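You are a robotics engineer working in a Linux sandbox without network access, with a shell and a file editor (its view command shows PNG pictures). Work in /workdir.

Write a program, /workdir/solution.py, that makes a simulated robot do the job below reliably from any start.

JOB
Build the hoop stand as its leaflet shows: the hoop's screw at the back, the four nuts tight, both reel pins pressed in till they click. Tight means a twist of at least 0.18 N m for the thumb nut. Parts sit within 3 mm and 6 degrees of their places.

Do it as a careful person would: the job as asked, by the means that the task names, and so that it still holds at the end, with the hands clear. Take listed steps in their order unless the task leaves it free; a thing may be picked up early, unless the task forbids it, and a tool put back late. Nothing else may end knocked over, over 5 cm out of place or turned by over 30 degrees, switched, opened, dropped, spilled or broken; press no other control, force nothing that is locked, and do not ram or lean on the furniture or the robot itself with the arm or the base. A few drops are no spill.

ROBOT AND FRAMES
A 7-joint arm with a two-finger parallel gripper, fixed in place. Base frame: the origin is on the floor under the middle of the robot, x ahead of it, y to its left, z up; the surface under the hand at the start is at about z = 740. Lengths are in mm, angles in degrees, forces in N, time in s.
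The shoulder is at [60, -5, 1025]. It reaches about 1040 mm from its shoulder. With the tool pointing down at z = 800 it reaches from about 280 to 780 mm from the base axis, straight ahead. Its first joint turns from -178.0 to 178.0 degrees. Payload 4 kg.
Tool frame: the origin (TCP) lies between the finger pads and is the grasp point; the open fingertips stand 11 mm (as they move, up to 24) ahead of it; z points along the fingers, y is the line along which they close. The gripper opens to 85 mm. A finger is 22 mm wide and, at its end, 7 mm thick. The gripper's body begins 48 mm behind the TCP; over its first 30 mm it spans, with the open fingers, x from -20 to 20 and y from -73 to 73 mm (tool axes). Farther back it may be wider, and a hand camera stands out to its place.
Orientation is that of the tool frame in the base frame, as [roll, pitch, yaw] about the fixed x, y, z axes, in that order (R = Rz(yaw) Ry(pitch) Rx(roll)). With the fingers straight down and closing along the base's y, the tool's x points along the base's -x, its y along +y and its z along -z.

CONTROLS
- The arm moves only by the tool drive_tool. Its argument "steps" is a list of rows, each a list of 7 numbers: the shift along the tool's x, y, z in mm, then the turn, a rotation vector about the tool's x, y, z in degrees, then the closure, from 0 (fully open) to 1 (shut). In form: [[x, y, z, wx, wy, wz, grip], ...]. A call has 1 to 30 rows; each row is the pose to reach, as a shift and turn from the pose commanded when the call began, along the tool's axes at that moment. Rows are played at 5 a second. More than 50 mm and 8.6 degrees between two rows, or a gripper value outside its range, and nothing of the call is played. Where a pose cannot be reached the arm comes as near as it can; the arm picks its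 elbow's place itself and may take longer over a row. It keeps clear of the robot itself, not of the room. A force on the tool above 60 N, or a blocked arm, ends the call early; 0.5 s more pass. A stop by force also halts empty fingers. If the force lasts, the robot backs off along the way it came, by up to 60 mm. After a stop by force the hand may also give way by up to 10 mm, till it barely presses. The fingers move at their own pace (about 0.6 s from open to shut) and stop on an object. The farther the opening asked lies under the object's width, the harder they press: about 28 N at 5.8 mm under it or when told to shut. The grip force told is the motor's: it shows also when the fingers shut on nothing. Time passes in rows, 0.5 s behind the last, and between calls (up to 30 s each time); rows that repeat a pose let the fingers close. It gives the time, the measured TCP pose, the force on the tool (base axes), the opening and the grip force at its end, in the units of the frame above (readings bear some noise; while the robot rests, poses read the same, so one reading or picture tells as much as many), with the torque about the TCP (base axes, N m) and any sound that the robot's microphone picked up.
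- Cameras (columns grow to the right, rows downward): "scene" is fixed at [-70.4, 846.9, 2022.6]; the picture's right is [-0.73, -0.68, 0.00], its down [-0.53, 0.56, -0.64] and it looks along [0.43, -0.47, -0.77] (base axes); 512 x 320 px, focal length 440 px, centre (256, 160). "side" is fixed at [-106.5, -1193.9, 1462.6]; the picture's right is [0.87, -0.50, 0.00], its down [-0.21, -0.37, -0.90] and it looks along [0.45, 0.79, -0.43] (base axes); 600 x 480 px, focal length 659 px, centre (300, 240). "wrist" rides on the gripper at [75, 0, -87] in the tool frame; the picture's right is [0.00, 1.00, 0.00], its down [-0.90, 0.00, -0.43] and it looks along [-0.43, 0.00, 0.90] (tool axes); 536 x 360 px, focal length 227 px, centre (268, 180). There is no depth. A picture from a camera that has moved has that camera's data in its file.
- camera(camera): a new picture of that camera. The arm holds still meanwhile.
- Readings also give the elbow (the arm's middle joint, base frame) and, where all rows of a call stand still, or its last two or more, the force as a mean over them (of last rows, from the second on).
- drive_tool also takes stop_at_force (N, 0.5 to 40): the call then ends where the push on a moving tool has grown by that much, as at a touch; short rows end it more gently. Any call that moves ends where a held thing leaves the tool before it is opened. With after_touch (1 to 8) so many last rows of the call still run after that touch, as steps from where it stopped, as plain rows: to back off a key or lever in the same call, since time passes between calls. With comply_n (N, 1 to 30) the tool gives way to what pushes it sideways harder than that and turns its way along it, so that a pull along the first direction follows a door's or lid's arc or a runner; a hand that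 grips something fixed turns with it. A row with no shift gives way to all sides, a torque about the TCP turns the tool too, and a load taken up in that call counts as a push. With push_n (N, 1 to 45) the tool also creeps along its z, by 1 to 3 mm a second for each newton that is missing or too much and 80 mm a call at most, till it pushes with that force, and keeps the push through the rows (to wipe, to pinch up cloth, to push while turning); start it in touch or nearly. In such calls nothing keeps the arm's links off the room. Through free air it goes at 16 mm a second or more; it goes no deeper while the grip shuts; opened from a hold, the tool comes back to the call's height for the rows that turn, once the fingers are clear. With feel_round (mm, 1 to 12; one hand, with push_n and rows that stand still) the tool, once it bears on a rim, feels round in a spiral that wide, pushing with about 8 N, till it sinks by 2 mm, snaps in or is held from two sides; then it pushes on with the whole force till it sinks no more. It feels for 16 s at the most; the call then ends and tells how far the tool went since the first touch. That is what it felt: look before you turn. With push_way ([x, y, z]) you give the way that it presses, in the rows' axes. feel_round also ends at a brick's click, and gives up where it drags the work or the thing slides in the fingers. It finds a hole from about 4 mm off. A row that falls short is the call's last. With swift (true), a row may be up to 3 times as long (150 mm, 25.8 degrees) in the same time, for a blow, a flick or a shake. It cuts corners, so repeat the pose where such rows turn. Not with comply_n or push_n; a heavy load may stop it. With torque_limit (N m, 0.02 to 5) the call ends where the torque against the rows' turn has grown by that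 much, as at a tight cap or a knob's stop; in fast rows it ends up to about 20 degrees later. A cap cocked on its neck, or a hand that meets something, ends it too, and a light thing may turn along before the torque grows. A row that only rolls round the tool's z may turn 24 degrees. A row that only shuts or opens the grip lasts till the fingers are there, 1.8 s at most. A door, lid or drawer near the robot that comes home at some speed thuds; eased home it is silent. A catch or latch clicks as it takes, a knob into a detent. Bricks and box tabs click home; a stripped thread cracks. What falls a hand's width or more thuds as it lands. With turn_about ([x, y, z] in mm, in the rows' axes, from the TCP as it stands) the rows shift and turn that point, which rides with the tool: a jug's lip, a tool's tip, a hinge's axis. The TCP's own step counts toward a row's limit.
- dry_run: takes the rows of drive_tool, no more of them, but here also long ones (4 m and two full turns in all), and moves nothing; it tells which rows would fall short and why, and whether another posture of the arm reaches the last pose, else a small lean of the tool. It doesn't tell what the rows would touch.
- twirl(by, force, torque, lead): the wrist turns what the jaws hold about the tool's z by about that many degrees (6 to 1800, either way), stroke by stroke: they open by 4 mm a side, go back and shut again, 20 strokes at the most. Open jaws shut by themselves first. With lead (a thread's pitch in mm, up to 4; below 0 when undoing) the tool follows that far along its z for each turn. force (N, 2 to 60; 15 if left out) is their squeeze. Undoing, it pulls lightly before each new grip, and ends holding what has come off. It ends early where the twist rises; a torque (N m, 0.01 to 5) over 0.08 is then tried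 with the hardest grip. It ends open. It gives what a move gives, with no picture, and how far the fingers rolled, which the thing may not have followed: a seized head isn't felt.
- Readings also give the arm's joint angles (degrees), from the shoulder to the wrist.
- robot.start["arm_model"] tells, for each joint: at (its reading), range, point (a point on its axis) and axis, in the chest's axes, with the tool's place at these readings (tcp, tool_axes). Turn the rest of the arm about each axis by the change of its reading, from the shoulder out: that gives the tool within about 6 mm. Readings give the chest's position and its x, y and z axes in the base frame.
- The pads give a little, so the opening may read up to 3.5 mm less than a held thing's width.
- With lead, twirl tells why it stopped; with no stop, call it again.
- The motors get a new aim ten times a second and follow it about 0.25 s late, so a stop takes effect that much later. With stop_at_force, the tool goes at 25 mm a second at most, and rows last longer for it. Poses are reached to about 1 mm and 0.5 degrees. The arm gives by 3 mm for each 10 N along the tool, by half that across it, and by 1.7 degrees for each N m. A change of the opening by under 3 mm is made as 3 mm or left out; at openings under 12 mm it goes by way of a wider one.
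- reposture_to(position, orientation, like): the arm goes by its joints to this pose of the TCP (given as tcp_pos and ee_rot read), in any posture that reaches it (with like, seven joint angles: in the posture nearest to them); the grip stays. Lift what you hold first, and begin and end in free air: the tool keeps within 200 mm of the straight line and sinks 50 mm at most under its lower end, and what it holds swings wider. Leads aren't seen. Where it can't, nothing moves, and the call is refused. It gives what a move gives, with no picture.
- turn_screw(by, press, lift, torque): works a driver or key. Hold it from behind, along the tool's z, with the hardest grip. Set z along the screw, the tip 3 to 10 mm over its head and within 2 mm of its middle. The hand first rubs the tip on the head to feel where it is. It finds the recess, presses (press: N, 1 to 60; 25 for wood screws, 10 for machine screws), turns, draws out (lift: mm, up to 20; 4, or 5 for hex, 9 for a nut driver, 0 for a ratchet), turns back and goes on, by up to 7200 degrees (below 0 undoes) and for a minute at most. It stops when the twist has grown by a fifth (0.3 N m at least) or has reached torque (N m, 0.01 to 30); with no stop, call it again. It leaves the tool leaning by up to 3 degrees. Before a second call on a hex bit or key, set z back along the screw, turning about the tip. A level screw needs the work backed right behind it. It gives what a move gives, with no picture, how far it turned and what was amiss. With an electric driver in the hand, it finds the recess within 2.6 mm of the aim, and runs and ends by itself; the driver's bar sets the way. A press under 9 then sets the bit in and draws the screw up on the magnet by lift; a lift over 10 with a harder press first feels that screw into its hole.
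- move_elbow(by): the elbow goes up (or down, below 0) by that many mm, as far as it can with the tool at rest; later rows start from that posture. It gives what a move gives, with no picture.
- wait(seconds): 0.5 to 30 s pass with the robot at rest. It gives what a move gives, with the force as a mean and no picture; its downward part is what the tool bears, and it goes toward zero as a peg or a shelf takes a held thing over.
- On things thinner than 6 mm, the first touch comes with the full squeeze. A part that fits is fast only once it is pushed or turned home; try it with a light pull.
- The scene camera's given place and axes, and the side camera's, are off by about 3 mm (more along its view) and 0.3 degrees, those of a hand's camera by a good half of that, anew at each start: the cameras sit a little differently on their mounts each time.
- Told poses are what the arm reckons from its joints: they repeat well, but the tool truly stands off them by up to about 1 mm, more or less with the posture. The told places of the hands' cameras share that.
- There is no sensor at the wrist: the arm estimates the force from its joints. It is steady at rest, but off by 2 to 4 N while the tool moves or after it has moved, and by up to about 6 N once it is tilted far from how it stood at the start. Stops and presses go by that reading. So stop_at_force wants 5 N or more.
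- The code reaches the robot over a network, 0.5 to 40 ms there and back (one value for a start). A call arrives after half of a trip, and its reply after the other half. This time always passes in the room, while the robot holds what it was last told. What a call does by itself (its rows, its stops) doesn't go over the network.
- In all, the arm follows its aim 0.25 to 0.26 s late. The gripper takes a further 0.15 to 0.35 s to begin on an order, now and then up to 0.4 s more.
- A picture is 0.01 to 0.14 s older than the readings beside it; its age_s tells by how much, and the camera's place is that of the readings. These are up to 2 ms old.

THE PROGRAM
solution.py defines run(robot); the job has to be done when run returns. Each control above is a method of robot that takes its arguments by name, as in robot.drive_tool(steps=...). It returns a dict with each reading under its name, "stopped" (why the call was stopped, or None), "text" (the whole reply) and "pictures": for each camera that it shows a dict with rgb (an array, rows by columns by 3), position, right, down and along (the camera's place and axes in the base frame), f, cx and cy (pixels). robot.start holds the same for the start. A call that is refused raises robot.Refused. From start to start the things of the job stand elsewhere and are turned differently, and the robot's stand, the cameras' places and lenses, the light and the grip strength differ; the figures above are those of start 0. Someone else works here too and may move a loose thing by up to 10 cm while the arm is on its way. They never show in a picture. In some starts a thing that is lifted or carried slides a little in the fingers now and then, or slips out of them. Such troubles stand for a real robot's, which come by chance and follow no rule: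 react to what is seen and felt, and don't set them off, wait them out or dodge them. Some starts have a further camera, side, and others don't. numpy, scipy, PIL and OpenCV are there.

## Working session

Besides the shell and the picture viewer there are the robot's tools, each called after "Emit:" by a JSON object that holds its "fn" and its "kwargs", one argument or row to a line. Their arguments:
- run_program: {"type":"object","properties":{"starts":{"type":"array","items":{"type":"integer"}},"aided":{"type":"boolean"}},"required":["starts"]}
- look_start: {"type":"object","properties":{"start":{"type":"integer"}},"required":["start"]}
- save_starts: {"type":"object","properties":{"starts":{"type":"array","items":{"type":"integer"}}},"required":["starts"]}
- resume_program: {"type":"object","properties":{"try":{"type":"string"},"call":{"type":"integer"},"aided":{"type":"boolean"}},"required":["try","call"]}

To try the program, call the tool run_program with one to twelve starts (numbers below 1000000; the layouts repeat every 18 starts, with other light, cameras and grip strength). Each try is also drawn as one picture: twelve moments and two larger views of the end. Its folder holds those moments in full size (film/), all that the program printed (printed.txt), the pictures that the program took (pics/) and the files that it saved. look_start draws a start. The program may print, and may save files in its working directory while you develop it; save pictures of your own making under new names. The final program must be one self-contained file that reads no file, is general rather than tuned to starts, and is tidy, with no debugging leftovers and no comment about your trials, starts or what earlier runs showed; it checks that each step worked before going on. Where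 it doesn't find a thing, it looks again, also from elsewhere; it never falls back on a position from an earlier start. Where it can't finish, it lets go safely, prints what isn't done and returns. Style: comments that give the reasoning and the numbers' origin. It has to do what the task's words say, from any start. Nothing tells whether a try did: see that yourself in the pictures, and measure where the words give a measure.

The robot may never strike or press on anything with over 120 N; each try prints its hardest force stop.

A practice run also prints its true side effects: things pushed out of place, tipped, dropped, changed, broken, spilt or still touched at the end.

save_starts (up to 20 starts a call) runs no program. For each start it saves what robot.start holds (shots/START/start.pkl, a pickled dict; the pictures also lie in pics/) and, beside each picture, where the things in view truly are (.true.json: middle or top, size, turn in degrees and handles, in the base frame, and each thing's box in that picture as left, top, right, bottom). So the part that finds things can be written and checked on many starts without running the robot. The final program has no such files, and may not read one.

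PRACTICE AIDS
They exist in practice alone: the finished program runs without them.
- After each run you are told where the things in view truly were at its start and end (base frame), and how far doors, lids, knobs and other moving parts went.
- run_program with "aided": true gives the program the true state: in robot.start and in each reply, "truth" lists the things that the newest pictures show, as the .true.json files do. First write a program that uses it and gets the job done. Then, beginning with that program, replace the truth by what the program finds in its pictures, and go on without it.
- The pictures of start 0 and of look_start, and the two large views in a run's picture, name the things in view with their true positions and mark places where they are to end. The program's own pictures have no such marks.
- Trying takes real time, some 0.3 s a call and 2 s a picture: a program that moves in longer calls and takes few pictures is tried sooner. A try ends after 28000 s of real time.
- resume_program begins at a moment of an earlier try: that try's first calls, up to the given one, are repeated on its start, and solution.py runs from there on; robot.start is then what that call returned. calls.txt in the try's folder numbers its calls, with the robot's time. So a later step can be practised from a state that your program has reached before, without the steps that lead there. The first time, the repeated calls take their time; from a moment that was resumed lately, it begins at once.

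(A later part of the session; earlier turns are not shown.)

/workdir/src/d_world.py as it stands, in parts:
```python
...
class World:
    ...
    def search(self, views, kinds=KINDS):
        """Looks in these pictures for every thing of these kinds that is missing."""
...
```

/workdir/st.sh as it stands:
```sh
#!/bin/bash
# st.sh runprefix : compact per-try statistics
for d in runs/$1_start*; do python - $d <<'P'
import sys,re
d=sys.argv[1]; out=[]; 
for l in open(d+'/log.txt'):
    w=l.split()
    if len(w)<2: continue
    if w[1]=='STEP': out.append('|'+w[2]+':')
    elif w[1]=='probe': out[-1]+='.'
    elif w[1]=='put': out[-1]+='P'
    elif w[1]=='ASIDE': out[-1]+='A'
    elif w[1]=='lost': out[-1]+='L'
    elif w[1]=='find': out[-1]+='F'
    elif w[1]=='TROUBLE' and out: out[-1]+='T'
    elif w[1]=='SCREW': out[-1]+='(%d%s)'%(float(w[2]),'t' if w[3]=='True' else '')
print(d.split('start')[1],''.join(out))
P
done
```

Emit:
{"fn": "run_program", "kwargs": {
  "starts": [221,222,223,224,225,226,227,228,229,230,231,232]
}}

```text
start 221: the program ran to its end; ended at 1315 s after 959 calls; force stops 0; side effects: none; picture: runs/028_start221/film.png
truly, at the start (base frame, mm): hoop stand base middle [465.0, 250.0, 801.0], turned -90.0 degrees; seat ring middle [343.0, 524.0, 746.0], turned -102.0 degrees; embroidery hoop middle [526.0, 7.0, 748.0], turned 178.0 degrees; clamp ring middle [659.0, 572.0, 744.0], turned 82.0 degrees; stand pillar middle [533.0, 436.0, 767.0], turned 78.0 degrees; stand pillar middle [504.0, 489.0, 767.0], turned 96.0 degrees; stand pillar middle [481.0, 425.0, 767.0], turned 115.0 degrees; stand pillar middle [626.0, 398.0, 767.0], turned 97.0 degrees; purple floss reel middle [461.0, -149.0, 761.0], turned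 -114.0 degrees; green floss reel middle [656.0, -128.0, 761.0], turned -145.0 degrees; pincushion middle [294.0, -20.0, 760.0], turned 19.0 degrees; thumb nut middle [290.0, 360.0, 747.0], turned -163.0 degrees; thumb nut middle [307.0, 307.0, 747.0], turned 164.0 degrees; thumb nut middle [320.0, 216.0, 747.0], turned 84.0 degrees; thumb nut middle [319.0, 118.0, 747.0], turned -51.0 degrees; reel pin middle [392.0, 88.0, 747.0], turned 67.0 degrees
truly, at the end (base frame, mm): hoop stand base middle [464.0, 250.0, 801.0], turned -90.0 degrees; seat ring middle [464.0, 290.0, 823.0], turned -90.0 degrees; embroidery hoop middle [471.0, 290.0, 834.0], turned -89.0 degrees; clamp ring middle [464.0, 289.0, 846.0], turned 90.0 degrees; stand pillar middle [405.0, 350.0, 789.0], turned 78.0 degrees; stand pillar middle [525.0, 349.0, 789.0], turned 79.0 degrees; stand pillar middle [524.0, 229.0, 789.0], turned 101.0 degrees; stand pillar middle [404.0, 230.0, 789.0], turned 102.0 degrees; purple floss reel middle [526.0, 149.0, 793.0], turned -86.0 degrees; green floss reel middle [472.0, 150.0, 793.0], turned -116.0 degrees; pincushion middle [408.0, 151.0, 771.0], turned -11.0 degrees; thumb nut middle [404.0, 230.0, 858.0], turned 67.0 degrees; thumb nut middle [524.0, 350.0, 858.0], turned 91.0 degrees; thumb nut middle [404.0, 350.0, 858.0], turned -52.0 degrees; thumb nut middle [524.0, 230.0, 858.0], turned -74.0 degrees; reel pin middle [471.0, 150.0, 787.0], turned -59.0 degrees
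The hoop stand is built.

start 222: the program ran to its end; ended at 1544 s after 1143 calls; force stops 0; side effects: none; picture: runs/028_start222/film.png
truly, at the start (base frame, mm): hoop stand base middle [565.0, -50.0, 801.0], turned -90.0 degrees; seat ring middle [472.0, 197.0, 746.0], turned -89.0 degrees; embroidery hoop middle [637.0, -294.0, 748.0], turned -20.0 degrees; clamp ring middle [643.0, 211.0, 744.0], turned 4.0 degrees; stand pillar middle [583.0, 330.0, 767.0], turned -85.0 degrees; stand pillar middle [465.0, 350.0, 767.0], turned 131.0 degrees; stand pillar middle [797.0, 352.0, 767.0], turned -39.0 degrees; stand pillar middle [573.0, 466.0, 767.0], turned 91.0 degrees; purple floss reel middle [513.0, -435.0, 761.0], turned 111.0 degrees; green floss reel middle [638.0, -445.0, 761.0], turned 27.0 degrees; pincushion middle [394.0, -334.0, 760.0], turned -17.0 degrees; thumb nut middle [433.0, 25.0, 747.0], turned 13.0 degrees; thumb nut middle [438.0, 77.0, 747.0], turned 171.0 degrees; thumb nut middle [375.0, -26.0, 747.0], turned -163.0 degrees; thumb nut middle [376.0, -120.0, 747.0], turned 44.0 degrees; reel pin middle [439.0, -219.0, 747.0], turned -151.0 degrees
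truly, at the end (base frame, mm): hoop stand base middle [563.0, -50.0, 801.0], turned -89.0 degrees; seat ring middle [561.0, -10.0, 823.0], turned -88.0 degrees; embroidery hoop middle [569.0, -10.0, 834.0], turned -89.0 degrees; clamp ring middle [562.0, -10.0, 846.0], turned 2.0 degrees; stand pillar middle [501.0, 48.0, 789.0], turned -113.0 degrees; stand pillar middle [623.0, -69.0, 789.0], turned 87.0 degrees; stand pillar middle [504.0, -71.0, 789.0], turned -70.0 degrees; stand pillar middle [620.0, 52.0, 789.0], turned 47.0 degrees; purple floss reel middle [628.0, -148.0, 793.0], turned 144.0 degrees; green floss reel middle [573.0, -150.0, 793.0], turned 60.0 degrees; pincushion middle [510.0, -151.0, 771.0], turned -1.0 degrees; thumb nut middle [500.0, 49.0, 858.0], turned -139.0 degrees; thumb nut middle [620.0, 52.0, 858.0], turned 141.0 degrees; thumb nut middle [623.0, -68.0, 858.0], turned 171.0 degrees; thumb nut middle [503.0, -71.0, 858.0], turned -41.0 degrees; reel pin middle [627.0, -148.0, 787.0], turned -74.0 degrees
Trying again: the jaws did not shut on the thumb nut.
Trying again: the part slipped out of the fingers.
The hoop stand is built.

start 223: the program ran to its end; ended at 946 s after 597 calls; force stops 0; side effects: none; picture: runs/028_start223/film.png
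truly, at the start (base frame, mm): hoop stand base middle [565.0, 19.0, 801.0], turned -83.0 degrees; seat ring middle [451.0, 280.0, 746.0], turned -91.0 degrees; embroidery hoop middle [669.0, -242.0, 748.0], turned -178.0 degrees; clamp ring middle [655.0, 268.0, 744.0], turned -98.0 degrees; stand pillar middle [577.0, 458.0, 767.0], turned -22.0 degrees; stand pillar middle [654.0, 504.0, 767.0], turned -119.0 degrees; stand pillar middle [387.0, 406.0, 767.0], turned -130.0 degrees; stand pillar middle [718.0, 143.0, 767.0], turned 62.0 degrees; purple floss reel middle [441.0, -399.0, 761.0], turned 89.0 degrees; green floss reel middle [696.0, -352.0, 761.0], turned 17.0 degrees; pincushion middle [525.0, -371.0, 760.0], turned -101.0 degrees; thumb nut middle [401.0, 137.0, 747.0], turned 15.0 degrees; thumb nut middle [345.0, 15.0, 747.0], turned -149.0 degrees; thumb nut middle [413.0, -41.0, 747.0], turned 4.0 degrees; thumb nut middle [378.0, -168.0, 747.0], turned -119.0 degrees; reel pin middle [493.0, -174.0, 747.0], turned 133.0 degrees
truly, at the end (base frame, mm): hoop stand base middle [564.0, 19.0, 801.0], turned -83.0 degrees; seat ring middle [559.0, 59.0, 823.0], turned -83.0 degrees; embroidery hoop middle [566.0, 60.0, 834.0], turned -84.0 degrees; clamp ring middle [559.0, 60.0, 846.0], turned -83.0 degrees; stand pillar middle [610.0, 126.0, 789.0], turned -68.0 degrees; stand pillar middle [508.0, -8.0, 789.0], turned 159.0 degrees; stand pillar middle [626.0, 8.0, 789.0], turned -167.0 degrees; stand pillar middle [492.0, 110.0, 789.0], turned 54.0 degrees; purple floss reel middle [441.0, -399.0, 761.0], turned 89.0 degrees; green floss reel middle [696.0, -352.0, 761.0], turned 17.0 degrees; pincushion middle [525.0, -371.0, 760.0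], turned -101.0 degrees; thumb nut middle [445.0, 94.0, 747.0], turned 106.0 degrees; thumb nut middle [626.0, 7.0, 859.0], turned 106.0 degrees; thumb nut middle [492.0, 111.0, 858.0], turned -89.0 degrees; thumb nut middle [611.0, 126.0, 858.0], turned 148.0 degrees; reel pin middle [493.0, -174.0, 747.0], turned 133.0 degrees
Trying again: the part slipped out of the fingers.
Trying again: there is no room to grip a thumb nut.
Trying again: there is no room to grip a thumb nut.
Trying again: there is no room to grip a thumb nut.
Trying again: there is no room to grip a thumb nut.
Trying again: there is no room to grip a thumb nut.
Trying again: there is no room to grip a thumb nut.
Trying again: there is no room to grip a thumb nut.
Stopped: the same step keeps failing.
Not done: thumb nut, thumb nut, thumb nut, thumb nut, reel pin, reel pin, green reel, purple reel, pincushion.

start 224: the program ran to its end; ended at 1618 s after 1253 calls; force stops 0; side effects: none; picture: runs/028_start224/film.png
truly, at the start (base frame, mm): hoop stand base middle [557.0, 140.0, 801.0], turned -97.0 degrees; seat ring middle [441.0, 380.0, 746.0], turned -89.0 degrees; embroidery hoop middle [661.0, -160.0, 748.0], turned 87.0 degrees; clamp ring middle [619.0, 391.0, 744.0], turned -94.0 degrees; stand pillar middle [569.0, 510.0, 767.0], turned -67.0 degrees; stand pillar middle [416.0, 511.0, 767.0], turned 15.0 degrees; stand pillar middle [673.0, 502.0, 767.0], turned 178.0 degrees; stand pillar middle [702.0, 584.0, 767.0], turned -5.0 degrees; purple floss reel middle [473.0, -211.0, 761.0], turned -81.0 degrees; green floss reel middle [584.0, -363.0, 761.0], turned 66.0 degrees; pincushion middle [482.0, -278.0, 760.0], turned -45.0 degrees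; thumb nut middle [405.0, 241.0, 747.0], turned -152.0 degrees; thumb nut middle [415.0, 162.0, 747.0], turned -83.0 degrees; thumb nut middle [370.0, 102.0, 747.0], turned -120.0 degrees; thumb nut middle [394.0, -37.0, 747.0], turned -155.0 degrees; reel pin middle [519.0, -46.0, 747.0], turned -119.0 degrees
truly, at the end (base frame, mm): hoop stand base middle [555.0, 141.0, 801.0], turned -98.0 degrees; seat ring middle [561.0, 181.0, 823.0], turned -98.0 degrees; embroidery hoop middle [568.0, 180.0, 834.0], turned -97.0 degrees; clamp ring middle [561.0, 180.0, 846.0], turned -98.0 degrees; stand pillar middle [510.0, 249.0, 789.0], turned -89.0 degrees; stand pillar middle [612.0, 113.0, 789.0], turned -39.0 degrees; stand pillar middle [628.0, 232.0, 789.0], turned 168.0 degrees; stand pillar middle [493.0, 130.0, 789.0], turned -30.0 degrees; purple floss reel middle [473.0, -211.0, 761.0], turned -81.0 degrees; green floss reel middle [584.0, -363.0, 761.0], turned 66.0 degrees; pincushion middle [482.0, -278.0, 760.0], turned -45.0 degrees; thumb nut middle [493.0, 130.0, 858.0], turned 52.0 degrees; thumb nut middle [629.0, 231.0, 858.0], turned -154.0 degrees; thumb nut middle [612.0, 113.0, 858.0], turned -159.0 degrees; thumb nut middle [510.0, 249.0, 858.0], turned 130.0 degrees; reel pin middle [519.0, -46.0, 747.0], turned -119.0 degrees
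Trying again: the jaws did not shut on the hoop.
Stopped: a thumb nut turns and turns without getting tight.
Not done: thumb nut, reel pin, reel pin, green reel, purple reel, pincushion.

start 225: the program ran to its end; ended at 1361 s after 1063 calls; force stops 0; side effects: none; picture: runs/028_start225/film.png
truly, at the start (base frame, mm): hoop stand base middle [554.0, 112.0, 801.0], turned -89.0 degrees; seat ring middle [448.0, 368.0, 746.0], turned -167.0 degrees; embroidery hoop middle [635.0, -194.0, 748.0], turned 10.0 degrees; clamp ring middle [632.0, 341.0, 744.0], turned -92.0 degrees; stand pillar middle [558.0, 606.0, 767.0], turned -144.0 degrees; stand pillar middle [674.0, 454.0, 767.0], turned -66.0 degrees; stand pillar middle [383.0, 531.0, 767.0], turned -142.0 degrees; stand pillar middle [619.0, 496.0, 767.0], turned 59.0 degrees; purple floss reel middle [487.0, -408.0, 761.0], turned -119.0 degrees; green floss reel middle [675.0, -393.0, 761.0], turned 5.0 degrees; pincushion middle [392.0, -6.0, 760.0], turned 84.0 degrees; thumb nut middle [378.0, 190.0, 747.0], turned -139.0 degrees; thumb nut middle [364.0, 240.0, 747.0], turned -61.0 degrees; thumb nut middle [342.0, 128.0, 747.0], turned -145.0 degrees; thumb nut middle [390.0, 64.0, 747.0], turned -19.0 degrees; reel pin middle [397.0, -141.0, 747.0], turned 81.0 degrees
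truly, at the end (base frame, mm): hoop stand base middle [551.0, 113.0, 801.0], turned -89.0 degrees; seat ring middle [550.0, 153.0, 823.0], turned -179.0 degrees; embroidery hoop middle [556.0, 152.0, 834.0], turned -90.0 degrees; clamp ring middle [550.0, 153.0, 846.0], turned -89.0 degrees; stand pillar middle [491.0, 93.0, 789.0], turned 156.0 degrees; stand pillar middle [608.0, 214.0, 789.0], turned -81.0 degrees; stand pillar middle [611.0, 94.0, 789.0], turned 175.0 degrees; stand pillar middle [489.0, 212.0, 789.0], turned 45.0 degrees; purple floss reel middle [487.0, -408.0, 761.0], turned -119.0 degrees; green floss reel middle [675.0, -393.0, 761.0], turned 5.0 degrees; pincushion middle [392.0, -6.0, 760.0], turned 84.0 degrees; thumb nut middle [609.0, 214.0, 858.0], turned 134.0 degrees; thumb nut middle [491.0, 92.0, 858.0], turned -132.0 degrees; thumb nut middle [611.0, 94.0, 858.0], turned 165.0 degrees; thumb nut middle [489.0, 212.0, 858.0], turned -20.0 degrees; reel pin middle [397.0, -141.0, 747.0], turned 81.0 degrees
Stopped: a thumb nut turns and turns without getting tight.
Not done: thumb nut, reel pin, reel pin, green reel, purple reel, pincushion.

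start 226: the program ran to its end; ended at 1356 s after 987 calls; force stops 0; side effects: none; picture: runs/028_start226/film.png
truly, at the start (base frame, mm): hoop stand base middle [540.0, 11.0, 801.0], turned -97.0 degrees; seat ring middle [377.0, 292.0, 746.0], turned -92.0 degrees; embroidery hoop middle [573.0, -275.0, 748.0], turned -25.0 degrees; clamp ring middle [585.0, 255.0, 744.0], turned -90.0 degrees; stand pillar middle [693.0, 289.0, 767.0], turned 78.0 degrees; stand pillar middle [512.0, 386.0, 767.0], turned -114.0 degrees; stand pillar middle [726.0, 383.0, 767.0], turned 135.0 degrees; stand pillar middle [453.0, 440.0, 767.0], turned 42.0 degrees; purple floss reel middle [474.0, -450.0, 761.0], turned -78.0 degrees; green floss reel middle [688.0, -426.0, 761.0], turned 49.0 degrees; pincushion middle [429.0, -298.0, 760.0], turned 28.0 degrees; thumb nut middle [357.0, 179.0, 747.0], turned 25.0 degrees; thumb nut middle [369.0, 99.0, 747.0], turned 6.0 degrees; thumb nut middle [330.0, -62.0, 747.0], turned 39.0 degrees; thumb nut middle [325.0, 17.0, 747.0], turned -6.0 degrees; reel pin middle [314.0, -118.0, 747.0], turned -134.0 degrees
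truly, at the end (base frame, mm): hoop stand base middle [539.0, 11.0, 801.0], turned -97.0 degrees; seat ring middle [545.0, 51.0, 823.0], turned -97.0 degrees; embroidery hoop middle [551.0, 50.0, 834.0], turned -99.0 degrees; clamp ring middle [545.0, 51.0, 846.0], turned -97.0 degrees; stand pillar middle [611.0, 103.0, 789.0], turned 54.0 degrees; stand pillar middle [493.0, 118.0, 789.0], turned -152.0 degrees; stand pillar middle [477.0, 0.0, 789.0], turned 98.0 degrees; stand pillar middle [596.0, -16.0, 789.0], turned -11.0 degrees; purple floss reel middle [588.0, -95.0, 793.0], turned -40.0 degrees; green floss reel middle [534.0, -88.0, 793.0], turned 71.0 degrees; pincushion middle [471.0, -81.0, 771.0], turned 36.0 degrees; thumb nut middle [477.0, -1.0, 858.0], turned -126.0 degrees; thumb nut middle [612.0, 103.0, 858.0], turned -57.0 degrees; thumb nut middle [493.0, 118.0, 858.0], turned -39.0 degrees; thumb nut middle [596.0, -16.0, 858.0], turned -42.0 degrees; reel pin middle [588.0, -96.0, 787.0], turned -83.0 degrees
The hoop stand is built.

start 227: the program ran to its end; ended at 1347 s after 966 calls; force stops 0; side effects: none; picture: runs/028_start227/film.png
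truly, at the start (base frame, mm): hoop stand base middle [435.0, 364.0, 801.0], turned -45.0 degrees; seat ring middle [161.0, 448.0, 746.0], turned 56.0 degrees; embroidery hoop middle [704.0, 249.0, 748.0], turned 36.0 degrees; clamp ring middle [323.0, 774.0, 744.0], turned 137.0 degrees; stand pillar middle [97.0, 604.0, 767.0], turned 153.0 degrees; stand pillar middle [292.0, 563.0, 767.0], turned 29.0 degrees; stand pillar middle [32.0, 582.0, 767.0], turned -111.0 degrees; stand pillar middle [172.0, 613.0, 767.0], turned -97.0 degrees; purple floss reel middle [734.0, 31.0, 761.0], turned -74.0 degrees; green floss reel middle [651.0, 68.0, 761.0], turned 55.0 degrees; pincushion middle [617.0, -14.0, 760.0], turned -56.0 degrees; thumb nut middle [287.0, 306.0, 747.0], turned -63.0 degrees; thumb nut middle [371.0, 219.0, 747.0], turned 152.0 degrees; thumb nut middle [314.0, 254.0, 747.0], turned -58.0 degrees; thumb nut middle [430.0, 127.0, 747.0], turned 12.0 degrees; reel pin middle [492.0, 167.0, 747.0], turned -170.0 degrees
truly, at the end (base frame, mm): hoop stand base middle [434.0, 363.0, 801.0], turned -46.0 degrees; seat ring middle [406.0, 392.0, 823.0], turned 44.0 degrees; embroidery hoop middle [410.0, 395.0, 834.0], turned -45.0 degrees; clamp ring middle [406.0, 392.0, 846.0], turned 135.0 degrees; stand pillar middle [321.0, 393.0, 789.0], turned 124.0 degrees; stand pillar middle [406.0, 476.0, 789.0], turned 14.0 degrees; stand pillar middle [491.0, 391.0, 789.0], turned -155.0 degrees; stand pillar middle [405.0, 307.0, 789.0], turned -125.0 degrees; purple floss reel middle [548.0, 335.0, 793.0], turned -45.0 degrees; green floss reel middle [510.0, 297.0, 793.0], turned 85.0 degrees; pincushion middle [464.0, 252.0, 771.0], turned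 -41.0 degrees; thumb nut middle [407.0, 476.0, 858.0], turned -135.0 degrees; thumb nut middle [321.0, 392.0, 858.0], turned -172.0 degrees; thumb nut middle [491.0, 391.0, 858.0], turned -115.0 degrees; thumb nut middle [405.0, 307.0, 858.0], turned -76.0 degrees; reel pin middle [548.0, 335.0, 787.0], turned -31.0 degrees
The hoop stand is built.

start 228: the program ran to its end; ended at 1175 s after 826 calls; force stops 0; side effects: none; picture: runs/028_start228/film.png
truly, at the start (base frame, mm): hoop stand base middle [565.0, 150.0, 801.0], turned -90.0 degrees; seat ring middle [445.0, 395.0, 746.0], turned -85.0 degrees; embroidery hoop middle [642.0, -95.0, 748.0], turned 130.0 degrees; clamp ring middle [644.0, 411.0, 744.0], turned -22.0 degrees; stand pillar middle [499.0, 607.0, 767.0], turned 150.0 degrees; stand pillar middle [611.0, 650.0, 767.0], turned -138.0 degrees; stand pillar middle [501.0, 547.0, 767.0], turned 176.0 degrees; stand pillar middle [847.0, 560.0, 767.0], turned 18.0 degrees; purple floss reel middle [610.0, -229.0, 761.0], turned -80.0 degrees; green floss reel middle [684.0, -260.0, 761.0], turned 81.0 degrees; pincushion middle [505.0, -300.0, 760.0], turned -81.0 degrees; thumb nut middle [420.0, 150.0, 747.0], turned -139.0 degrees; thumb nut middle [368.0, 116.0, 747.0], turned -20.0 degrees; thumb nut middle [423.0, 39.0, 747.0], turned -92.0 degrees; thumb nut middle [346.0, -88.0, 747.0], turned -9.0 degrees; reel pin middle [497.0, -53.0, 785.0], turned -91.0 degrees
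truly, at the end (base frame, mm): hoop stand base middle [566.0, 152.0, 801.0], turned -90.0 degrees; seat ring middle [566.0, 192.0, 823.0], turned -90.0 degrees; embroidery hoop middle [572.0, 193.0, 834.0], turned -89.0 degrees; clamp ring middle [566.0, 192.0, 846.0], turned 0.0 degrees; stand pillar middle [506.0, 253.0, 789.0], turned 120.0 degrees; stand pillar middle [626.0, 252.0, 789.0], turned -153.0 degrees; stand pillar middle [625.0, 131.0, 789.0], turned 146.0 degrees; stand pillar middle [505.0, 133.0, 789.0], turned 3.0 degrees; purple floss reel middle [610.0, -229.0, 761.0], turned -80.0 degrees; green floss reel middle [684.0, -260.0, 761.0], turned 81.0 degrees; pincushion middle [505.0, -300.0, 760.0], turned -81.0 degrees; thumb nut middle [506.0, 132.0, 858.0], turned 17.0 degrees; thumb nut middle [506.0, 252.0, 858.0], turned -131.0 degrees; thumb nut middle [626.0, 252.0, 858.0], turned -63.0 degrees; thumb nut middle [626.0, 132.0, 859.0], turned -93.0 degrees; reel pin middle [497.0, -53.0, 785.0], turned -91.0 degrees
Stopped: a thumb nut turns and turns without getting tight.
Not done: thumb nut, thumb nut, thumb nut, reel pin, reel pin, green reel, purple reel, pincushion.

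start 229: the program ran to its end; ended at 1278 s after 910 calls; force stops 0; side effects: none; picture: runs/028_start229/film.png
truly, at the start (base frame, mm): hoop stand base middle [582.0, 73.0, 801.0], turned -172.0 degrees; seat ring middle [453.0, 372.0, 746.0], turned -86.0 degrees; embroidery hoop middle [622.0, -167.0, 748.0], turned 6.0 degrees; clamp ring middle [645.0, 365.0, 744.0], turned -70.0 degrees; stand pillar middle [544.0, 498.0, 767.0], turned 61.0 degrees; stand pillar middle [421.0, 240.0, 767.0], turned -176.0 degrees; stand pillar middle [392.0, 507.0, 767.0], turned -88.0 degrees; stand pillar middle [777.0, 415.0, 767.0], turned 115.0 degrees; purple floss reel middle [439.0, -335.0, 761.0], turned -172.0 degrees; green floss reel middle [673.0, -393.0, 761.0], turned -139.0 degrees; pincushion middle [449.0, -218.0, 760.0], turned -93.0 degrees; thumb nut middle [477.0, 223.0, 747.0], turned -170.0 degrees; thumb nut middle [370.0, 154.0, 747.0], turned -90.0 degrees; thumb nut middle [386.0, 62.0, 747.0], turned 148.0 degrees; thumb nut middle [385.0, -19.0, 747.0], turned -84.0 degrees; reel pin middle [494.0, -71.0, 747.0], turned -121.0 degrees
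truly, at the end (base frame, mm): hoop stand base middle [582.0, 73.0, 801.0], turned -172.0 degrees; seat ring middle [622.0, 79.0, 823.0], turned -81.0 degrees; embroidery hoop middle [622.0, 73.0, 834.0], turned -171.0 degrees; clamp ring middle [621.0, 79.0, 846.0], turned -82.0 degrees; stand pillar middle [690.0, 29.0, 789.0], turned 24.0 degrees; stand pillar middle [571.0, 12.0, 789.0], turned 163.0 degrees; stand pillar middle [672.0, 147.0, 789.0], turned -126.0 degrees; stand pillar middle [554.0, 129.0, 789.0], turned 91.0 degrees; purple floss reel middle [492.0, -2.0, 793.0], turned -164.0 degrees; green floss reel middle [485.0, 51.0, 793.0], turned -100.0 degrees; pincushion middle [476.0, 114.0, 771.0], turned -67.0 degrees; thumb nut middle [554.0, 130.0, 858.0], turned 98.0 degrees; thumb nut middle [690.0, 29.0, 858.0], turned -119.0 degrees; thumb nut middle [673.0, 147.0, 858.0], turned 139.0 degrees; thumb nut middle [571.0, 11.0, 858.0], turned -146.0 degrees; reel pin middle [485.0, 51.0, 787.0], turned 84.0 degrees
Trying again: the part slipped out of the fingers.
The hoop stand is built.

start 230: the program ran to its end; ended at 1668 s after 1332 calls; force stops 0; side effects: none; picture: runs/028_start230/film.png
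truly, at the start (base frame, mm): hoop stand base middle [500.0, 316.0, 801.0], turned -39.0 degrees; seat ring middle [268.0, 473.0, 746.0], turned -21.0 degrees; embroidery hoop middle [738.0, 174.0, 748.0], turned 30.0 degrees; clamp ring middle [364.0, 774.0, 744.0], turned 145.0 degrees; stand pillar middle [88.0, 579.0, 767.0], turned 39.0 degrees; stand pillar middle [336.0, 598.0, 767.0], turned 153.0 degrees; stand pillar middle [442.0, 514.0, 767.0], turned 53.0 degrees; stand pillar middle [141.0, 544.0, 767.0], turned 132.0 degrees; purple floss reel middle [741.0, -71.0, 761.0], turned -52.0 degrees; green floss reel middle [844.0, 87.0, 761.0], turned 111.0 degrees; pincushion middle [582.0, -21.0, 760.0], turned 63.0 degrees; thumb nut middle [305.0, 302.0, 747.0], turned -172.0 degrees; thumb nut middle [353.0, 249.0, 747.0], turned 146.0 degrees; thumb nut middle [374.0, 200.0, 747.0], turned -101.0 degrees; thumb nut middle [475.0, 61.0, 747.0], turned 151.0 degrees; reel pin middle [527.0, 84.0, 747.0], turned -170.0 degrees
truly, at the end (base frame, mm): hoop stand base middle [499.0, 315.0, 801.0], turned -39.0 degrees; seat ring middle [468.0, 340.0, 823.0], turned -39.0 degrees; embroidery hoop middle [473.0, 344.0, 834.0], turned -40.0 degrees; clamp ring middle [468.0, 340.0, 846.0], turned 141.0 degrees; stand pillar middle [383.0, 332.0, 789.0], turned 1.0 degrees; stand pillar middle [476.0, 256.0, 789.0], turned 129.0 degrees; stand pillar middle [459.0, 425.0, 789.0], turned 42.0 degrees; stand pillar middle [552.0, 348.0, 789.0], turned 92.0 degrees; purple floss reel middle [615.0, 300.0, 793.0], turned -16.0 degrees; green floss reel middle [582.0, 258.0, 793.0], turned 161.0 degrees; pincushion middle [540.0, 208.0, 771.0], turned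 84.0 degrees; thumb nut middle [459.0, 424.0, 858.0], turned 90.0 degrees; thumb nut middle [383.0, 332.0, 858.0], turned 134.0 degrees; thumb nut middle [552.0, 348.0, 858.0], turned -90.0 degrees; thumb nut middle [476.0, 255.0, 858.0], turned 83.0 degrees; reel pin middle [615.0, 299.0, 787.0], turned -73.0 degrees
Trying again: the clamp ring would not go in.
The hoop stand is built.

start 231: the program ran to its end; ended at 1573 s after 1216 calls; force stops 0; side effects: none; picture: runs/028_start231/film.png
truly, at the start (base frame, mm): hoop stand base middle [604.0, 165.0, 801.0], turned -82.0 degrees; seat ring middle [459.0, 443.0, 746.0], turned -4.0 degrees; embroidery hoop middle [689.0, -121.0, 748.0], turned -5.0 degrees; clamp ring middle [659.0, 420.0, 744.0], turned -93.0 degrees; stand pillar middle [653.0, 622.0, 767.0], turned -7.0 degrees; stand pillar middle [448.0, 568.0, 767.0], turned -98.0 degrees; stand pillar middle [558.0, 602.0, 767.0], turned 159.0 degrees; stand pillar middle [384.0, 567.0, 767.0], turned 68.0 degrees; purple floss reel middle [555.0, -230.0, 761.0], turned 6.0 degrees; green floss reel middle [708.0, -289.0, 761.0], turned -24.0 degrees; pincushion middle [391.0, -74.0, 760.0], turned 6.0 degrees; thumb nut middle [381.0, 297.0, 747.0], turned -18.0 degrees; thumb nut middle [374.0, 167.0, 747.0], turned -34.0 degrees; thumb nut middle [433.0, 182.0, 747.0], turned 29.0 degrees; thumb nut middle [390.0, 7.0, 747.0], turned -86.0 degrees; reel pin middle [492.0, -30.0, 747.0], turned 116.0 degrees
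truly, at the end (base frame, mm): hoop stand base middle [603.0, 166.0, 801.0], turned -82.0 degrees; seat ring middle [598.0, 206.0, 823.0], turned -82.0 degrees; embroidery hoop middle [603.0, 208.0, 834.0], turned -83.0 degrees; clamp ring middle [597.0, 206.0, 846.0], turned -82.0 degrees; stand pillar middle [546.0, 139.0, 789.0], turned -15.0 degrees; stand pillar middle [530.0, 258.0, 789.0], turned -136.0 degrees; stand pillar middle [648.0, 273.0, 789.0], turned 155.0 degrees; stand pillar middle [665.0, 155.0, 789.0], turned 16.0 degrees; purple floss reel middle [555.0, -230.0, 761.0], turned 6.0 degrees; green floss reel middle [708.0, -289.0, 761.0], turned -24.0 degrees; pincushion middle [391.0, -74.0, 760.0], turned 6.0 degrees; thumb nut middle [546.0, 139.0, 858.0], turned -134.0 degrees; thumb nut middle [649.0, 274.0, 858.0], turned -51.0 degrees; thumb nut middle [530.0, 258.0, 858.0], turned -106.0 degrees; thumb nut middle [665.0, 155.0, 858.0], turned -105.0 degrees; reel pin middle [492.0, -30.0, 747.0], turned 116.0 degrees
Trying again: the jaws did not shut on the thumb nut.
Stopped: the thumb nuts do not stay tight.
Not done: reel pin, reel pin, green reel, purple reel, pincushion.

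start 232: the program ran to its end; ended at 1532 s after 1157 calls; force stops 0; side effects: none; picture: runs/028_start232/film.png
truly, at the start (base frame, mm): hoop stand base middle [594.0, -35.0, 801.0], turned -89.0 degrees; seat ring middle [465.0, 237.0, 746.0], turned -82.0 degrees; embroidery hoop middle [702.0, -314.0, 748.0], turned -19.0 degrees; clamp ring middle [673.0, 237.0, 744.0], turned 179.0 degrees; stand pillar middle [588.0, 405.0, 767.0], turned 30.0 degrees; stand pillar middle [414.0, 357.0, 767.0], turned -172.0 degrees; stand pillar middle [489.0, 394.0, 767.0], turned 146.0 degrees; stand pillar middle [684.0, 364.0, 767.0], turned 101.0 degrees; purple floss reel middle [560.0, -432.0, 761.0], turned 22.0 degrees; green floss reel middle [661.0, -484.0, 761.0], turned 174.0 degrees; pincushion middle [419.0, -376.0, 760.0], turned -14.0 degrees; thumb nut middle [406.0, 88.0, 747.0], turned -131.0 degrees; thumb nut middle [422.0, -113.0, 747.0], turned -43.0 degrees; thumb nut middle [422.0, -33.0, 747.0], turned 131.0 degrees; thumb nut middle [385.0, -246.0, 747.0], turned 91.0 degrees; reel pin middle [456.0, -209.0, 747.0], turned 132.0 degrees
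truly, at the end (base frame, mm): hoop stand base middle [590.0, -33.0, 801.0], turned -90.0 degrees; seat ring middle [590.0, 7.0, 823.0], turned -89.0 degrees; embroidery hoop middle [597.0, 6.0, 834.0], turned -91.0 degrees; clamp ring middle [590.0, 7.0, 846.0], turned -179.0 degrees; stand pillar middle [649.0, 67.0, 789.0], turned -14.0 degrees; stand pillar middle [650.0, -53.0, 789.0], turned 143.0 degrees; stand pillar middle [530.0, 66.0, 789.0], turned 103.0 degrees; stand pillar middle [531.0, -53.0, 789.0], turned 57.0 degrees; purple floss reel middle [654.0, -133.0, 793.0], turned 53.0 degrees; green floss reel middle [600.0, -133.0, 793.0], turned -140.0 degrees; pincushion middle [535.0, -134.0, 771.0], turned 2.0 degrees; thumb nut middle [530.0, 66.0, 858.0], turned 116.0 degrees; thumb nut middle [650.0, 67.0, 858.0], turned -39.0 degrees; thumb nut middle [651.0, -53.0, 858.0], turned 161.0 degrees; thumb nut middle [531.0, -54.0, 858.0], turned -6.0 degrees; reel pin middle [653.0, -133.0, 787.0], turned -74.0 degrees
Trying again: the jaws did not shut on the thumb nut.
The hoop stand is built.
```

```bash
cd /workdir; ./st.sh 028 | cut -c1-260; python - <<'P'
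import glob,re
for d in sorted(glob.glob('runs/028_*')):
    out=[]
    for l in open(d+'/log.txt'):
        m=re.search(r'RIPPLE (\S+) (\S+) \[(.*)\] twist (\S+) (\S+)',l)
        if m:
            w=[float(x) for x in m.group(3).split(',')]
            out.append('%d:%s/%.1f/%s'%(float(m.group(1)),m.group(2)[1:],max(w)-min(w),m.group(4).replace('0.','.')))
        if ' SCREW ' in l: out.append('|')
    print(d[-3:],' '.join(out)[:700])
P
```

```text
221 |0:.|1:..|2:.|3:..|4:..|5:.|6:.|7:.|8:.|9:.|10:.(2340t)(2250t)(2340t)(2250t)(2430t)(2340t)(2430t)|11:.|12:APP......|13:.|14:.|15:.
222 |0:.|1:..|2:.|3:P..|4:.|5:.|6:.|7:.|8:TP.|9:P.|10:.(2250t)(2250t)(2880t)(2250t)(2340t)(2340t)(2970t)|11:P.|12:PTFP..|13:..|14:.|15:.
223 |0:.|1:..|2:.|3:P..|4:.|5:P.|6:.|7:.|8:..|9:.|10:TFTFTFTFTFTFTFT
224 |0:.|1:.|2:P..|3:P...........|4:.|5:TF.|6:..|7:..|8:...|9:.|10:.(2430t)(2250t)(2340t)(2340t)(2610t)(2520t)(2520t)(2430t)(2700t)(3600)
225 |0:.|1:.|2:P..|3:P..|4:.|5:.|6:.|7:.|8:.....|9:.|10:.(2340t)(2250t)(2340t)(2430t)(2430t)(3330)
226 |0:..|1:..|2:..|3:P.|4:..|5:.|6:.|7:.|8:..|9:.|10:..(2340t)(2250t)(2340t)(2250t)(2430t)(2340t)(2430t)|11:P.|12:P...|13:.|14:.|15:.
227 |0:..|1:..|2:..|3:.|4:.|5:.|6:..|7:.|8:...|9:.|10:.(2340t)(2250t)(2250t)(2340t)(2430t)(2340t)(2340t)|11:P...|12:P......|13:.|14:.|15:.
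228 |0:........|1:.|2:P..|3:P.|4:.|5:.|6:.|7:.|8:.|9:...|10:.(2340t)(3150)
229 |0:.|1:..|2:.|3:P..|4:.|5:.|6:TF.|7:.|8:.|9:.|10:.(2250t)(2250t)(2250t)(2250t)(2340t)(2340t)(2340t)|11:.|12:P..|13:.|14:.|15:.
230 |0:.|1:..|2:..|3:..|4:.|5:.|6:.........................TP.|7:.|8:.|9:.|10:...(2250t)(2430t)(2340t)(2340t)(2340t)(2520t)(2520t)(2520t)(2520t)(2610t)(2610t)(2610t)|11:P.|12:P.|13:.|14:.|15:.
231 |0:.|1:.|2:P..|3:P..|4:.|5:.|6:..|7:.|8:T...|9:.|10:.(2340t)(2250t)(2250t)(2340t)(2610t)(2340t)(2430t)(2430t)(2700t)(2520t)(2520t)(2610t)(2790t)(2610t)(2700t)(2700t)
232 |0:.|1:..|2:....|3:.|4:.|5:P.|6:.|7:T.|8:.|9:.|10:.(2340t)(2250t)(2340t)(2250t)(2430t)(2340t)(2430t)|11:P......|12:P.........................|13:.|14:.|15:.
221 2160:.00/0.0/-.02 2250:.17/0.7/-.17 2340:.37/0.7/-.18 | 2160:.00/0.0/-.21 2250:.28/0.7/-.19 | 2160:.00/0.0/-.11 2250:.15/0.7/-.17 2340:.34/0.7/-.16 | 2160:.00/0.0/-.04 2250:.32/0.7/-.17 | 2430:.23/0.4/-.23 | 2340:.32/0.7/-.17 | 2430:.23/0.4/-.15 |
222 2160:.00/0.0/.04 2250:.25/1.0/-.06 | 2160:.00/0.0/-.04 2250:.30/1.0/-.17 | 2160:.00/0.0/.04 2250:.00/0.0/.03 2340:.00/0.0/.08 2430:.00/0.0/.05 2520:.00/0.0/.08 2610:.00/0.0/.04 2700:.00/0.0/.05 2790:.14/1.0/-.15 2880:.38/1.0/-.09 | 2160:.00/0.0/.02 2250:.29/0.5/-.12 | 2340:.29/0.5/-.13 | 2340:.29/0.5/-.13 | 2970:.50/1.0/-.10 |
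223 
224 2160:.00/0.0/.14 2250:.00/0.0/-.02 2340:.13/0.3/-.15 2430:.37/0.8/-.06 | 2160:.17/0.5/-.11 2250:.34/0.8/-.12 | 2160:.00/0.0/.13 2250:.16/0.8/.06 2340:.34/0.8/-.08 | 2160:.00/0.0/.09 2250:.13/0.8/-.12 2340:.26/0.8/-.10 | 2520:.17/0.3/-.19 2610:.25/0.8/-.04 | 2340:.17/0.3/-.10 2430:.17/0.3/-.10 2520:.25/0.8/-.12 | 2430:.17/0.3/-.06 2520:.37/0.8/-.09 | 2430:.37/0.8/-.14 | 2700:.37/0.8/-.06 | 2610:.17/0.3/-.08 2700:.17/0.3/-.15 2790:.17/0.3/-.14 2880:.17/0.3/-.11 2970:.17/0.3/-.11 3060:.17/0.3/-.07 3150:.17/0.3/-.06 3240:.17/0.3/-.05 3330:.17/0.3/-.05 3420:.17/0.3/-.08 3510:.17/0.3/-.06 3600:.17/0.3/-.08 |
225 2160:.00/0.0/-.03 2250:.09/0.8/-.17 2340:.26/0.8/-.09 | 2160:.14/0.5/-.06 2250:.25/0.8/-.16 | 2160:.00/0.0/-.05 2250:.18/0.8/-.17 2340:.26/0.8/-.17 | 2160:.00/0.0/-.01 2250:.13/0.8/-.19 2340:.17/0.3/-.18 2430:.34/0.8/-.16 | 2430:.34/0.8/-.13 | 2340:.17/0.3/-.18 2430:.17/0.3/-.15 2520:.17/0.3/-.14 2610:.17/0.3/-.14 2700:.17/0.3/-.15 2790:.17/0.3/-.14 2880:.17/0.3/-.10 2970:.17/0.3/-.13 3060:.17/0.3/-.10 3150:.17/0.3/-.13 3240:.17/0.3/-.11 3330:.17/0.3/-.15 |
226 2160:.00/0.0/.08 2250:.18/0.8/.01 2340:.31/0.8/-.14 | 2160:.07/0.4/-.10 2250:.37/0.8/-.00 | 2160:.00/0.0/.16 2250:.07/0.4/.04 2340:.23/0.4/-.01 | 2160:.00/0.0/.07 2250:.33/0.8/-.09 | 2430:.37/0.8/-.12 | 2340:.23/0.4/-.06 | 2430:.40/0.8/-.01 |
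227 2160:.00/0.0/-.04 2250:.06/0.2/-.14 2340:.37/0.7/-.14 | 2160:.03/0.2/-.14 2250:.29/0.5/-.18 | 2160:.07/0.2/-.07 2250:.33/0.7/-.13 | 2160:.00/0.0/.05 2250:.00/0.0/.04 2340:.29/0.5/-.20 | 2430:.29/0.5/-.15 | 2340:.40/0.7/-.16 | 2340:.29/0.5/-.10 |
228 2160:.00/0.0/.01 2250:.00/0.0/-.07 2340:.20/0.7/-.30 | 2160:.07/0.4/-.22 2250:.17/0.3/-.31 2340:.17/0.3/-.27 2430:.17/0.3/-.25 2520:.17/0.3/-.29 2610:.17/0.3/-.28 2700:.17/0.3/-.25 2790:.17/0.3/-.31 2880:.17/0.3/-.23 2970:.17/0.3/-.25 3060:.17/0.3/-.28 3150:.17/0.3/-.23 |
229 2160:.00/0.0/.03 2250:.20/0.8/-.04 | 2160:.00/0.0/-.10 2250:.29/0.5/-.04 | 2160:.00/0.0/.02 2250:.40/0.8/-.07 | 2160:.00/0.0/.11 2250:.23/0.8/-.06 | 2340:.33/0.8/-.13 | 2340:.33/0.8/-.09 | 2340:.43/0.8/-.07 |
230 2160:.00/0.0/.01 2250:.18/0.6/-.08 | 2160:.00/0.0/-.14 2250:.15/0.6/-.21 2340:.17/0.3/-.18 2430:.28/0.6/-.17 | 2160:.00/0.0/.05 2250:.00/0.0/-.05 2340:.23/0.6/-.14 | 2160:.05/0.3/.11 2250:.13/0.6/-.09 2340:.30/0.6/-.14 | 2340:.28/0.6/-.19 | 2520:.23/0.6/-.21 | 2430:.17/0.3/-.16 2520:.30/0.6/-.21 | 2430:.17/0.3/-.18 2520:.23/0.6/-.17 | 2430:.17/0.3/-.16 2520:.23/0.6/-.15 | 2610:.23/0.6/-.13 | 2610:.23/0.6/-.14 | 2610:.30/0.6/-.14 |
231 2160:.00/0.0/-.13 2250:.05/0.8/-.16 2340:.32/0.8/-.20 | 2160:.14/0.5/-.22 2250:.26/0.8/-.16 | 2160:.00/0.0/-.03 2250:.22/0.8/-.09 | 2160:.00/0.0/-.03 2250:.17/0.3/-.14 2340:.37/0.8/-.19 | 2430:.17/0.3/-.18 2520:.17/0.3/-.16 2610:.33/0.8/-.14 | 2340:.25/0.8/-.17 | 2340:.17/0.3/-.23 2430:.37/0.8/-.19 | 2430:.34/0.8/-.21 | 2700:.34/0.8/-.18 | 2430:.17/0.3/-.17 2520:.26/0.8/-.20 | 2520:.25/0.8/-.23 | 2520:.17/0.3/-.10 2610:.25/0.8/-.12 | 2790:.37/0.8/-.17 | 2610:.37/0.8/-.12 | 2610:.17/0.3/-.16 2700:.37/0.8/-.15 | 2700:.37/0.8/-.19 |
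232 2160:.00/0.0/.09 2250:.15/0.7/-.14 2340:.28/0.7/-.17 | 2160:.07/0.4/-.26 2250:.37/0.7/-.14 | 2160:.00/0.0/.04 2250:.05/0.3/-.04 2340:.37/0.7/-.18 | 2160:.00/0.0/-.02 2250:.24/0.4/-.17 | 2430:.37/0.7/-.09 | 2340:.37/0.7/-.10 | 2430:.23/0.4/-.15 |
```

```bash
cd /workdir; for s in 222 231 232 224; do echo == $s; grep -n -B22 'TROUBLE the jaws' runs/028_start$s/log.txt | grep -v 'refit [a-z ]* 0\.[6-9]' | cut -d- -f2- | cut -c1-175 | tail -13; done
```

```text
== 222
460       . 308 drive 1  [624.8, -69.3, 954.2] [179.9, -0.1, -7.0] F [-0.1, 1.6, -1.9] w 44.80 j3,7 -26.50 -11.90   
460 travel [375.92 -120.05 832.56] top 954.20
462       . 309 drive 8  [375.4, -120.1, 872.4] [-179.9, -0.2, -15.3] F [0.5, 0.7, -1.0] w 44.80 j3,7 -26.30 -8.90   
462       . 310 drive 1  [375.7, -120.0, 832.7] [179.9, 0.3, -14.9] F [-1.0, 0.9, -1.0] w 44.80 j3,7 -22.70 -12.60   
464 look 44 [376.30 -120.10 832.80]
464   refit thumb nut 1.00 54 [0.10 0.28 0.00] 0.00
464 grip thumb nut <376.0 -119.8 740.0 y0.0 l0.0> [376.02 -119.77 767.56] yaw -15.00 tilt 0 w 25 45 slant 0.00
464       . 313 drive 1  [376.3, -119.2, 812.7] [-179.8, 0.0, -14.9] F [0.1, 0.5, -0.1] w 44.80 j3,7 -22.30 -15.70   
467       . 314 drive 12 {'stop_at_force': 7} [376.4, -120.2, 767.4] [-179.8, -0.1, -14.8] F [-0.8, 0.8, -0.7] w 44.80 j3,7 -16.00 -19.10   
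469       . 315 drive 1  [376.3, -120.3, 767.5] [-179.8, -0.1, -14.8] F [-0.8, 0.8, -0.7] w 0.00 j3,7 -16.00 -19.10   
470       . 316 drive 1  [376.3, -120.2, 767.5] [-179.8, -0.1, -14.8] F [-0.8, 0.8, -0.7] w 44.50 j3,7 -16.00 -19.10   
471       . 317 drive 2  [376.4, -120.2, 843.2] [-179.9, -0.3, -14.8] F [-0.6, 0.6, -1.3] w 44.50 j3,7 -24.80 -12.00   
412:471 TROUBLE the jaws did not shut on the thumb nut
== 231
494 travel [373.06 167.34 832.56] top 954.20
497       . 331 drive 9  [372.5, 167.0, 853.4] [-179.9, -0.3, 29.9] F [-1.8, -0.6, 0.2] w 45.10 j3,7 -36.90 -23.80   
497       . 332 drive 1  [372.6, 167.0, 832.7] [-180.0, 0.6, 29.9] F [-2.9, -3.7, 0.9] w 45.10 j3,7 -34.50 -25.90   
498 look 46 [372.90 167.30 832.90]
498   refit base 1.00 32 [2.05 0.30 0.00] 0.23
498   refit thumb nut 1.00 54 [0.80 -0.61 0.00] 0.00
498 grip thumb nut <373.9 166.9 740.0 y0.0 l0.0> [373.86 166.86 767.56] yaw 30.00 tilt 0 w 25 45 slant 0.00
499       . 335 drive 1  [374.0, 167.3, 811.8] [179.8, 0.1, 29.9] F [-0.6, -2.8, 0.3] w 45.10 j3,7 -31.50 -28.40   
502       . 336 drive 12 {'stop_at_force': 7} [373.8, 167.5, 767.6] [-179.7, 0.0, 30.4] F [-0.3, -0.9, 0.7] w 45.10 j3,7 -25.10 -32.40   
504       . 337 drive 1  [374.1, 167.5, 767.6] [-179.7, 0.0, 30.4] F [-0.5, -1.5, 0.2] w 0.00 j3,7 -25.10 -32.30   
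505       . 338 drive 1  [374.2, 167.5, 767.7] [-179.7, 0.0, 30.4] F [-0.5, -1.5, 0.3] w 44.80 j3,7 -25.10 -32.30   
506       . 339 drive 2  [374.0, 167.3, 843.3] [-179.8, -0.2, 30.4] F [-0.6, -0.6, 0.4] w 44.80 j3,7 -35.10 -23.60   
444:506 TROUBLE the jaws did not shut on the thumb nut
== 232
364 STEP 7 thumb nut call 251
365       . 252 drive 1  [575.2, 69.9, 943.7] [179.6, 0.4, 14.7] F [-0.9, -0.7, 1.1] w 45.20 j3,7 -12.60 0.70   
365 travel [405.04 88.95 832.56] top 943.70
367       . 253 drive 5  [404.7, 89.6, 853.3] [179.9, 0.0, 29.8] F [-0.2, 1.8, 1.0] w 45.20 j3,7 -16.60 4.00   
368       . 254 drive 1  [405.5, 89.8, 831.7] [-179.7, -0.1, 29.9] F [-1.7, -1.4, 2.2] w 45.20 j3,7 -15.70 3.40   
368 look 41 [405.60 89.50 832.40]
368 grip thumb nut <405.8 88.3 740.0 y0.0 l0.0> [405.84 88.29 767.56] yaw 30.00 tilt 0 w 25 45 slant 0.00
369       . 257 drive 1  [405.4, 88.1, 812.1] [179.8, 0.0, 30.4] F [-0.3, -0.4, 1.4] w 45.20 j3,7 -14.10 2.20   
372       . 258 drive 12 {'stop_at_force': 7} [406.5, 88.1, 767.8] [179.8, 0.0, 29.9] F [-1.5, -1.3, 3.0] w 45.20 j3,7 -10.40 -0.50   
374       . 259 drive 1  [406.2, 88.1, 767.5] [-179.8, 0.0, 29.9] F [-1.3, -0.4, 2.2] w 0.00 j3,7 -10.90 0.00   
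376       . 260 drive 1  [406.2, 88.1, 767.5] [-179.8, 0.0, 29.9] F [-1.3, -0.5, 2.1] w 45.60 j3,7 -10.90 0.00   
376       . 261 drive 2  [406.2, 88.4, 843.2] [-179.9, -0.2, 29.9] F [-0.9, -0.8, 1.0] w 45.60 j3,7 -16.40 4.00   
345:376 TROUBLE the jaws did not shut on the thumb nut
== 224
339 STEP 5 hoop call 234
341       . 235 drive 1  [555.3, 243.5, 918.6] [-179.5, 0.3, 5.9] F [-0.2, -0.2, 0.6] w 28.90 j3,7 0.60 -19.30   
341 travel [726.36 -179.60 836.04] top 918.60
345       . 236 drive 15  [726.4, -178.9, 877.8] [-179.7, 0.1, -107.6] F [-0.1, 1.1, -0.2] w 28.90 j3,7 24.10 -85.50   
346       . 237 drive 2  [726.0, -180.4, 836.3] [179.8, -0.1, -107.5] F [-1.7, 0.9, 2.3] w 28.90 j3,7 23.70 -84.70   
347 look 33 [725.80 -180.60 836.40]
347 grip hoop <666.2 -160.1 740.0 y86.8 l0.0> [725.11 -179.48 771.04] yaw 251.80 tilt 0 w 8 28 slant 0.00
348       . 240 drive 1  [724.7, -179.1, 816.0] [179.9, -0.1, -108.0] F [-0.9, 0.8, 1.6] w 28.90 j3,7 23.60 -84.80   
351       . 241 drive 12 {'stop_at_force': 7} [725.2, -180.1, 770.4] [179.8, -0.1, -108.5] F [-1.8, 1.2, 0.9] w 28.90 j3,7 23.10 -84.70   
352       . 242 drive 1  [725.2, -180.1, 770.4] [179.8, -0.1, -108.5] F [-1.7, 1.2, 0.8] w 0.00 j3,7 23.10 -84.70   
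353       . 243 drive 1  [725.2, -180.1, 770.4] [179.8, -0.1, -108.5] F [-1.8, 1.2, 0.9] w 28.10 j3,7 23.10 -84.70   
354       . 244 drive 2  [724.7, -180.2, 845.8] [-179.8, -0.1, -108.5] F [0.2, 0.3, 1.1] w 28.10 j3,7 23.60 -85.70   
331:354 TROUBLE the jaws did not shut on the hoop
```

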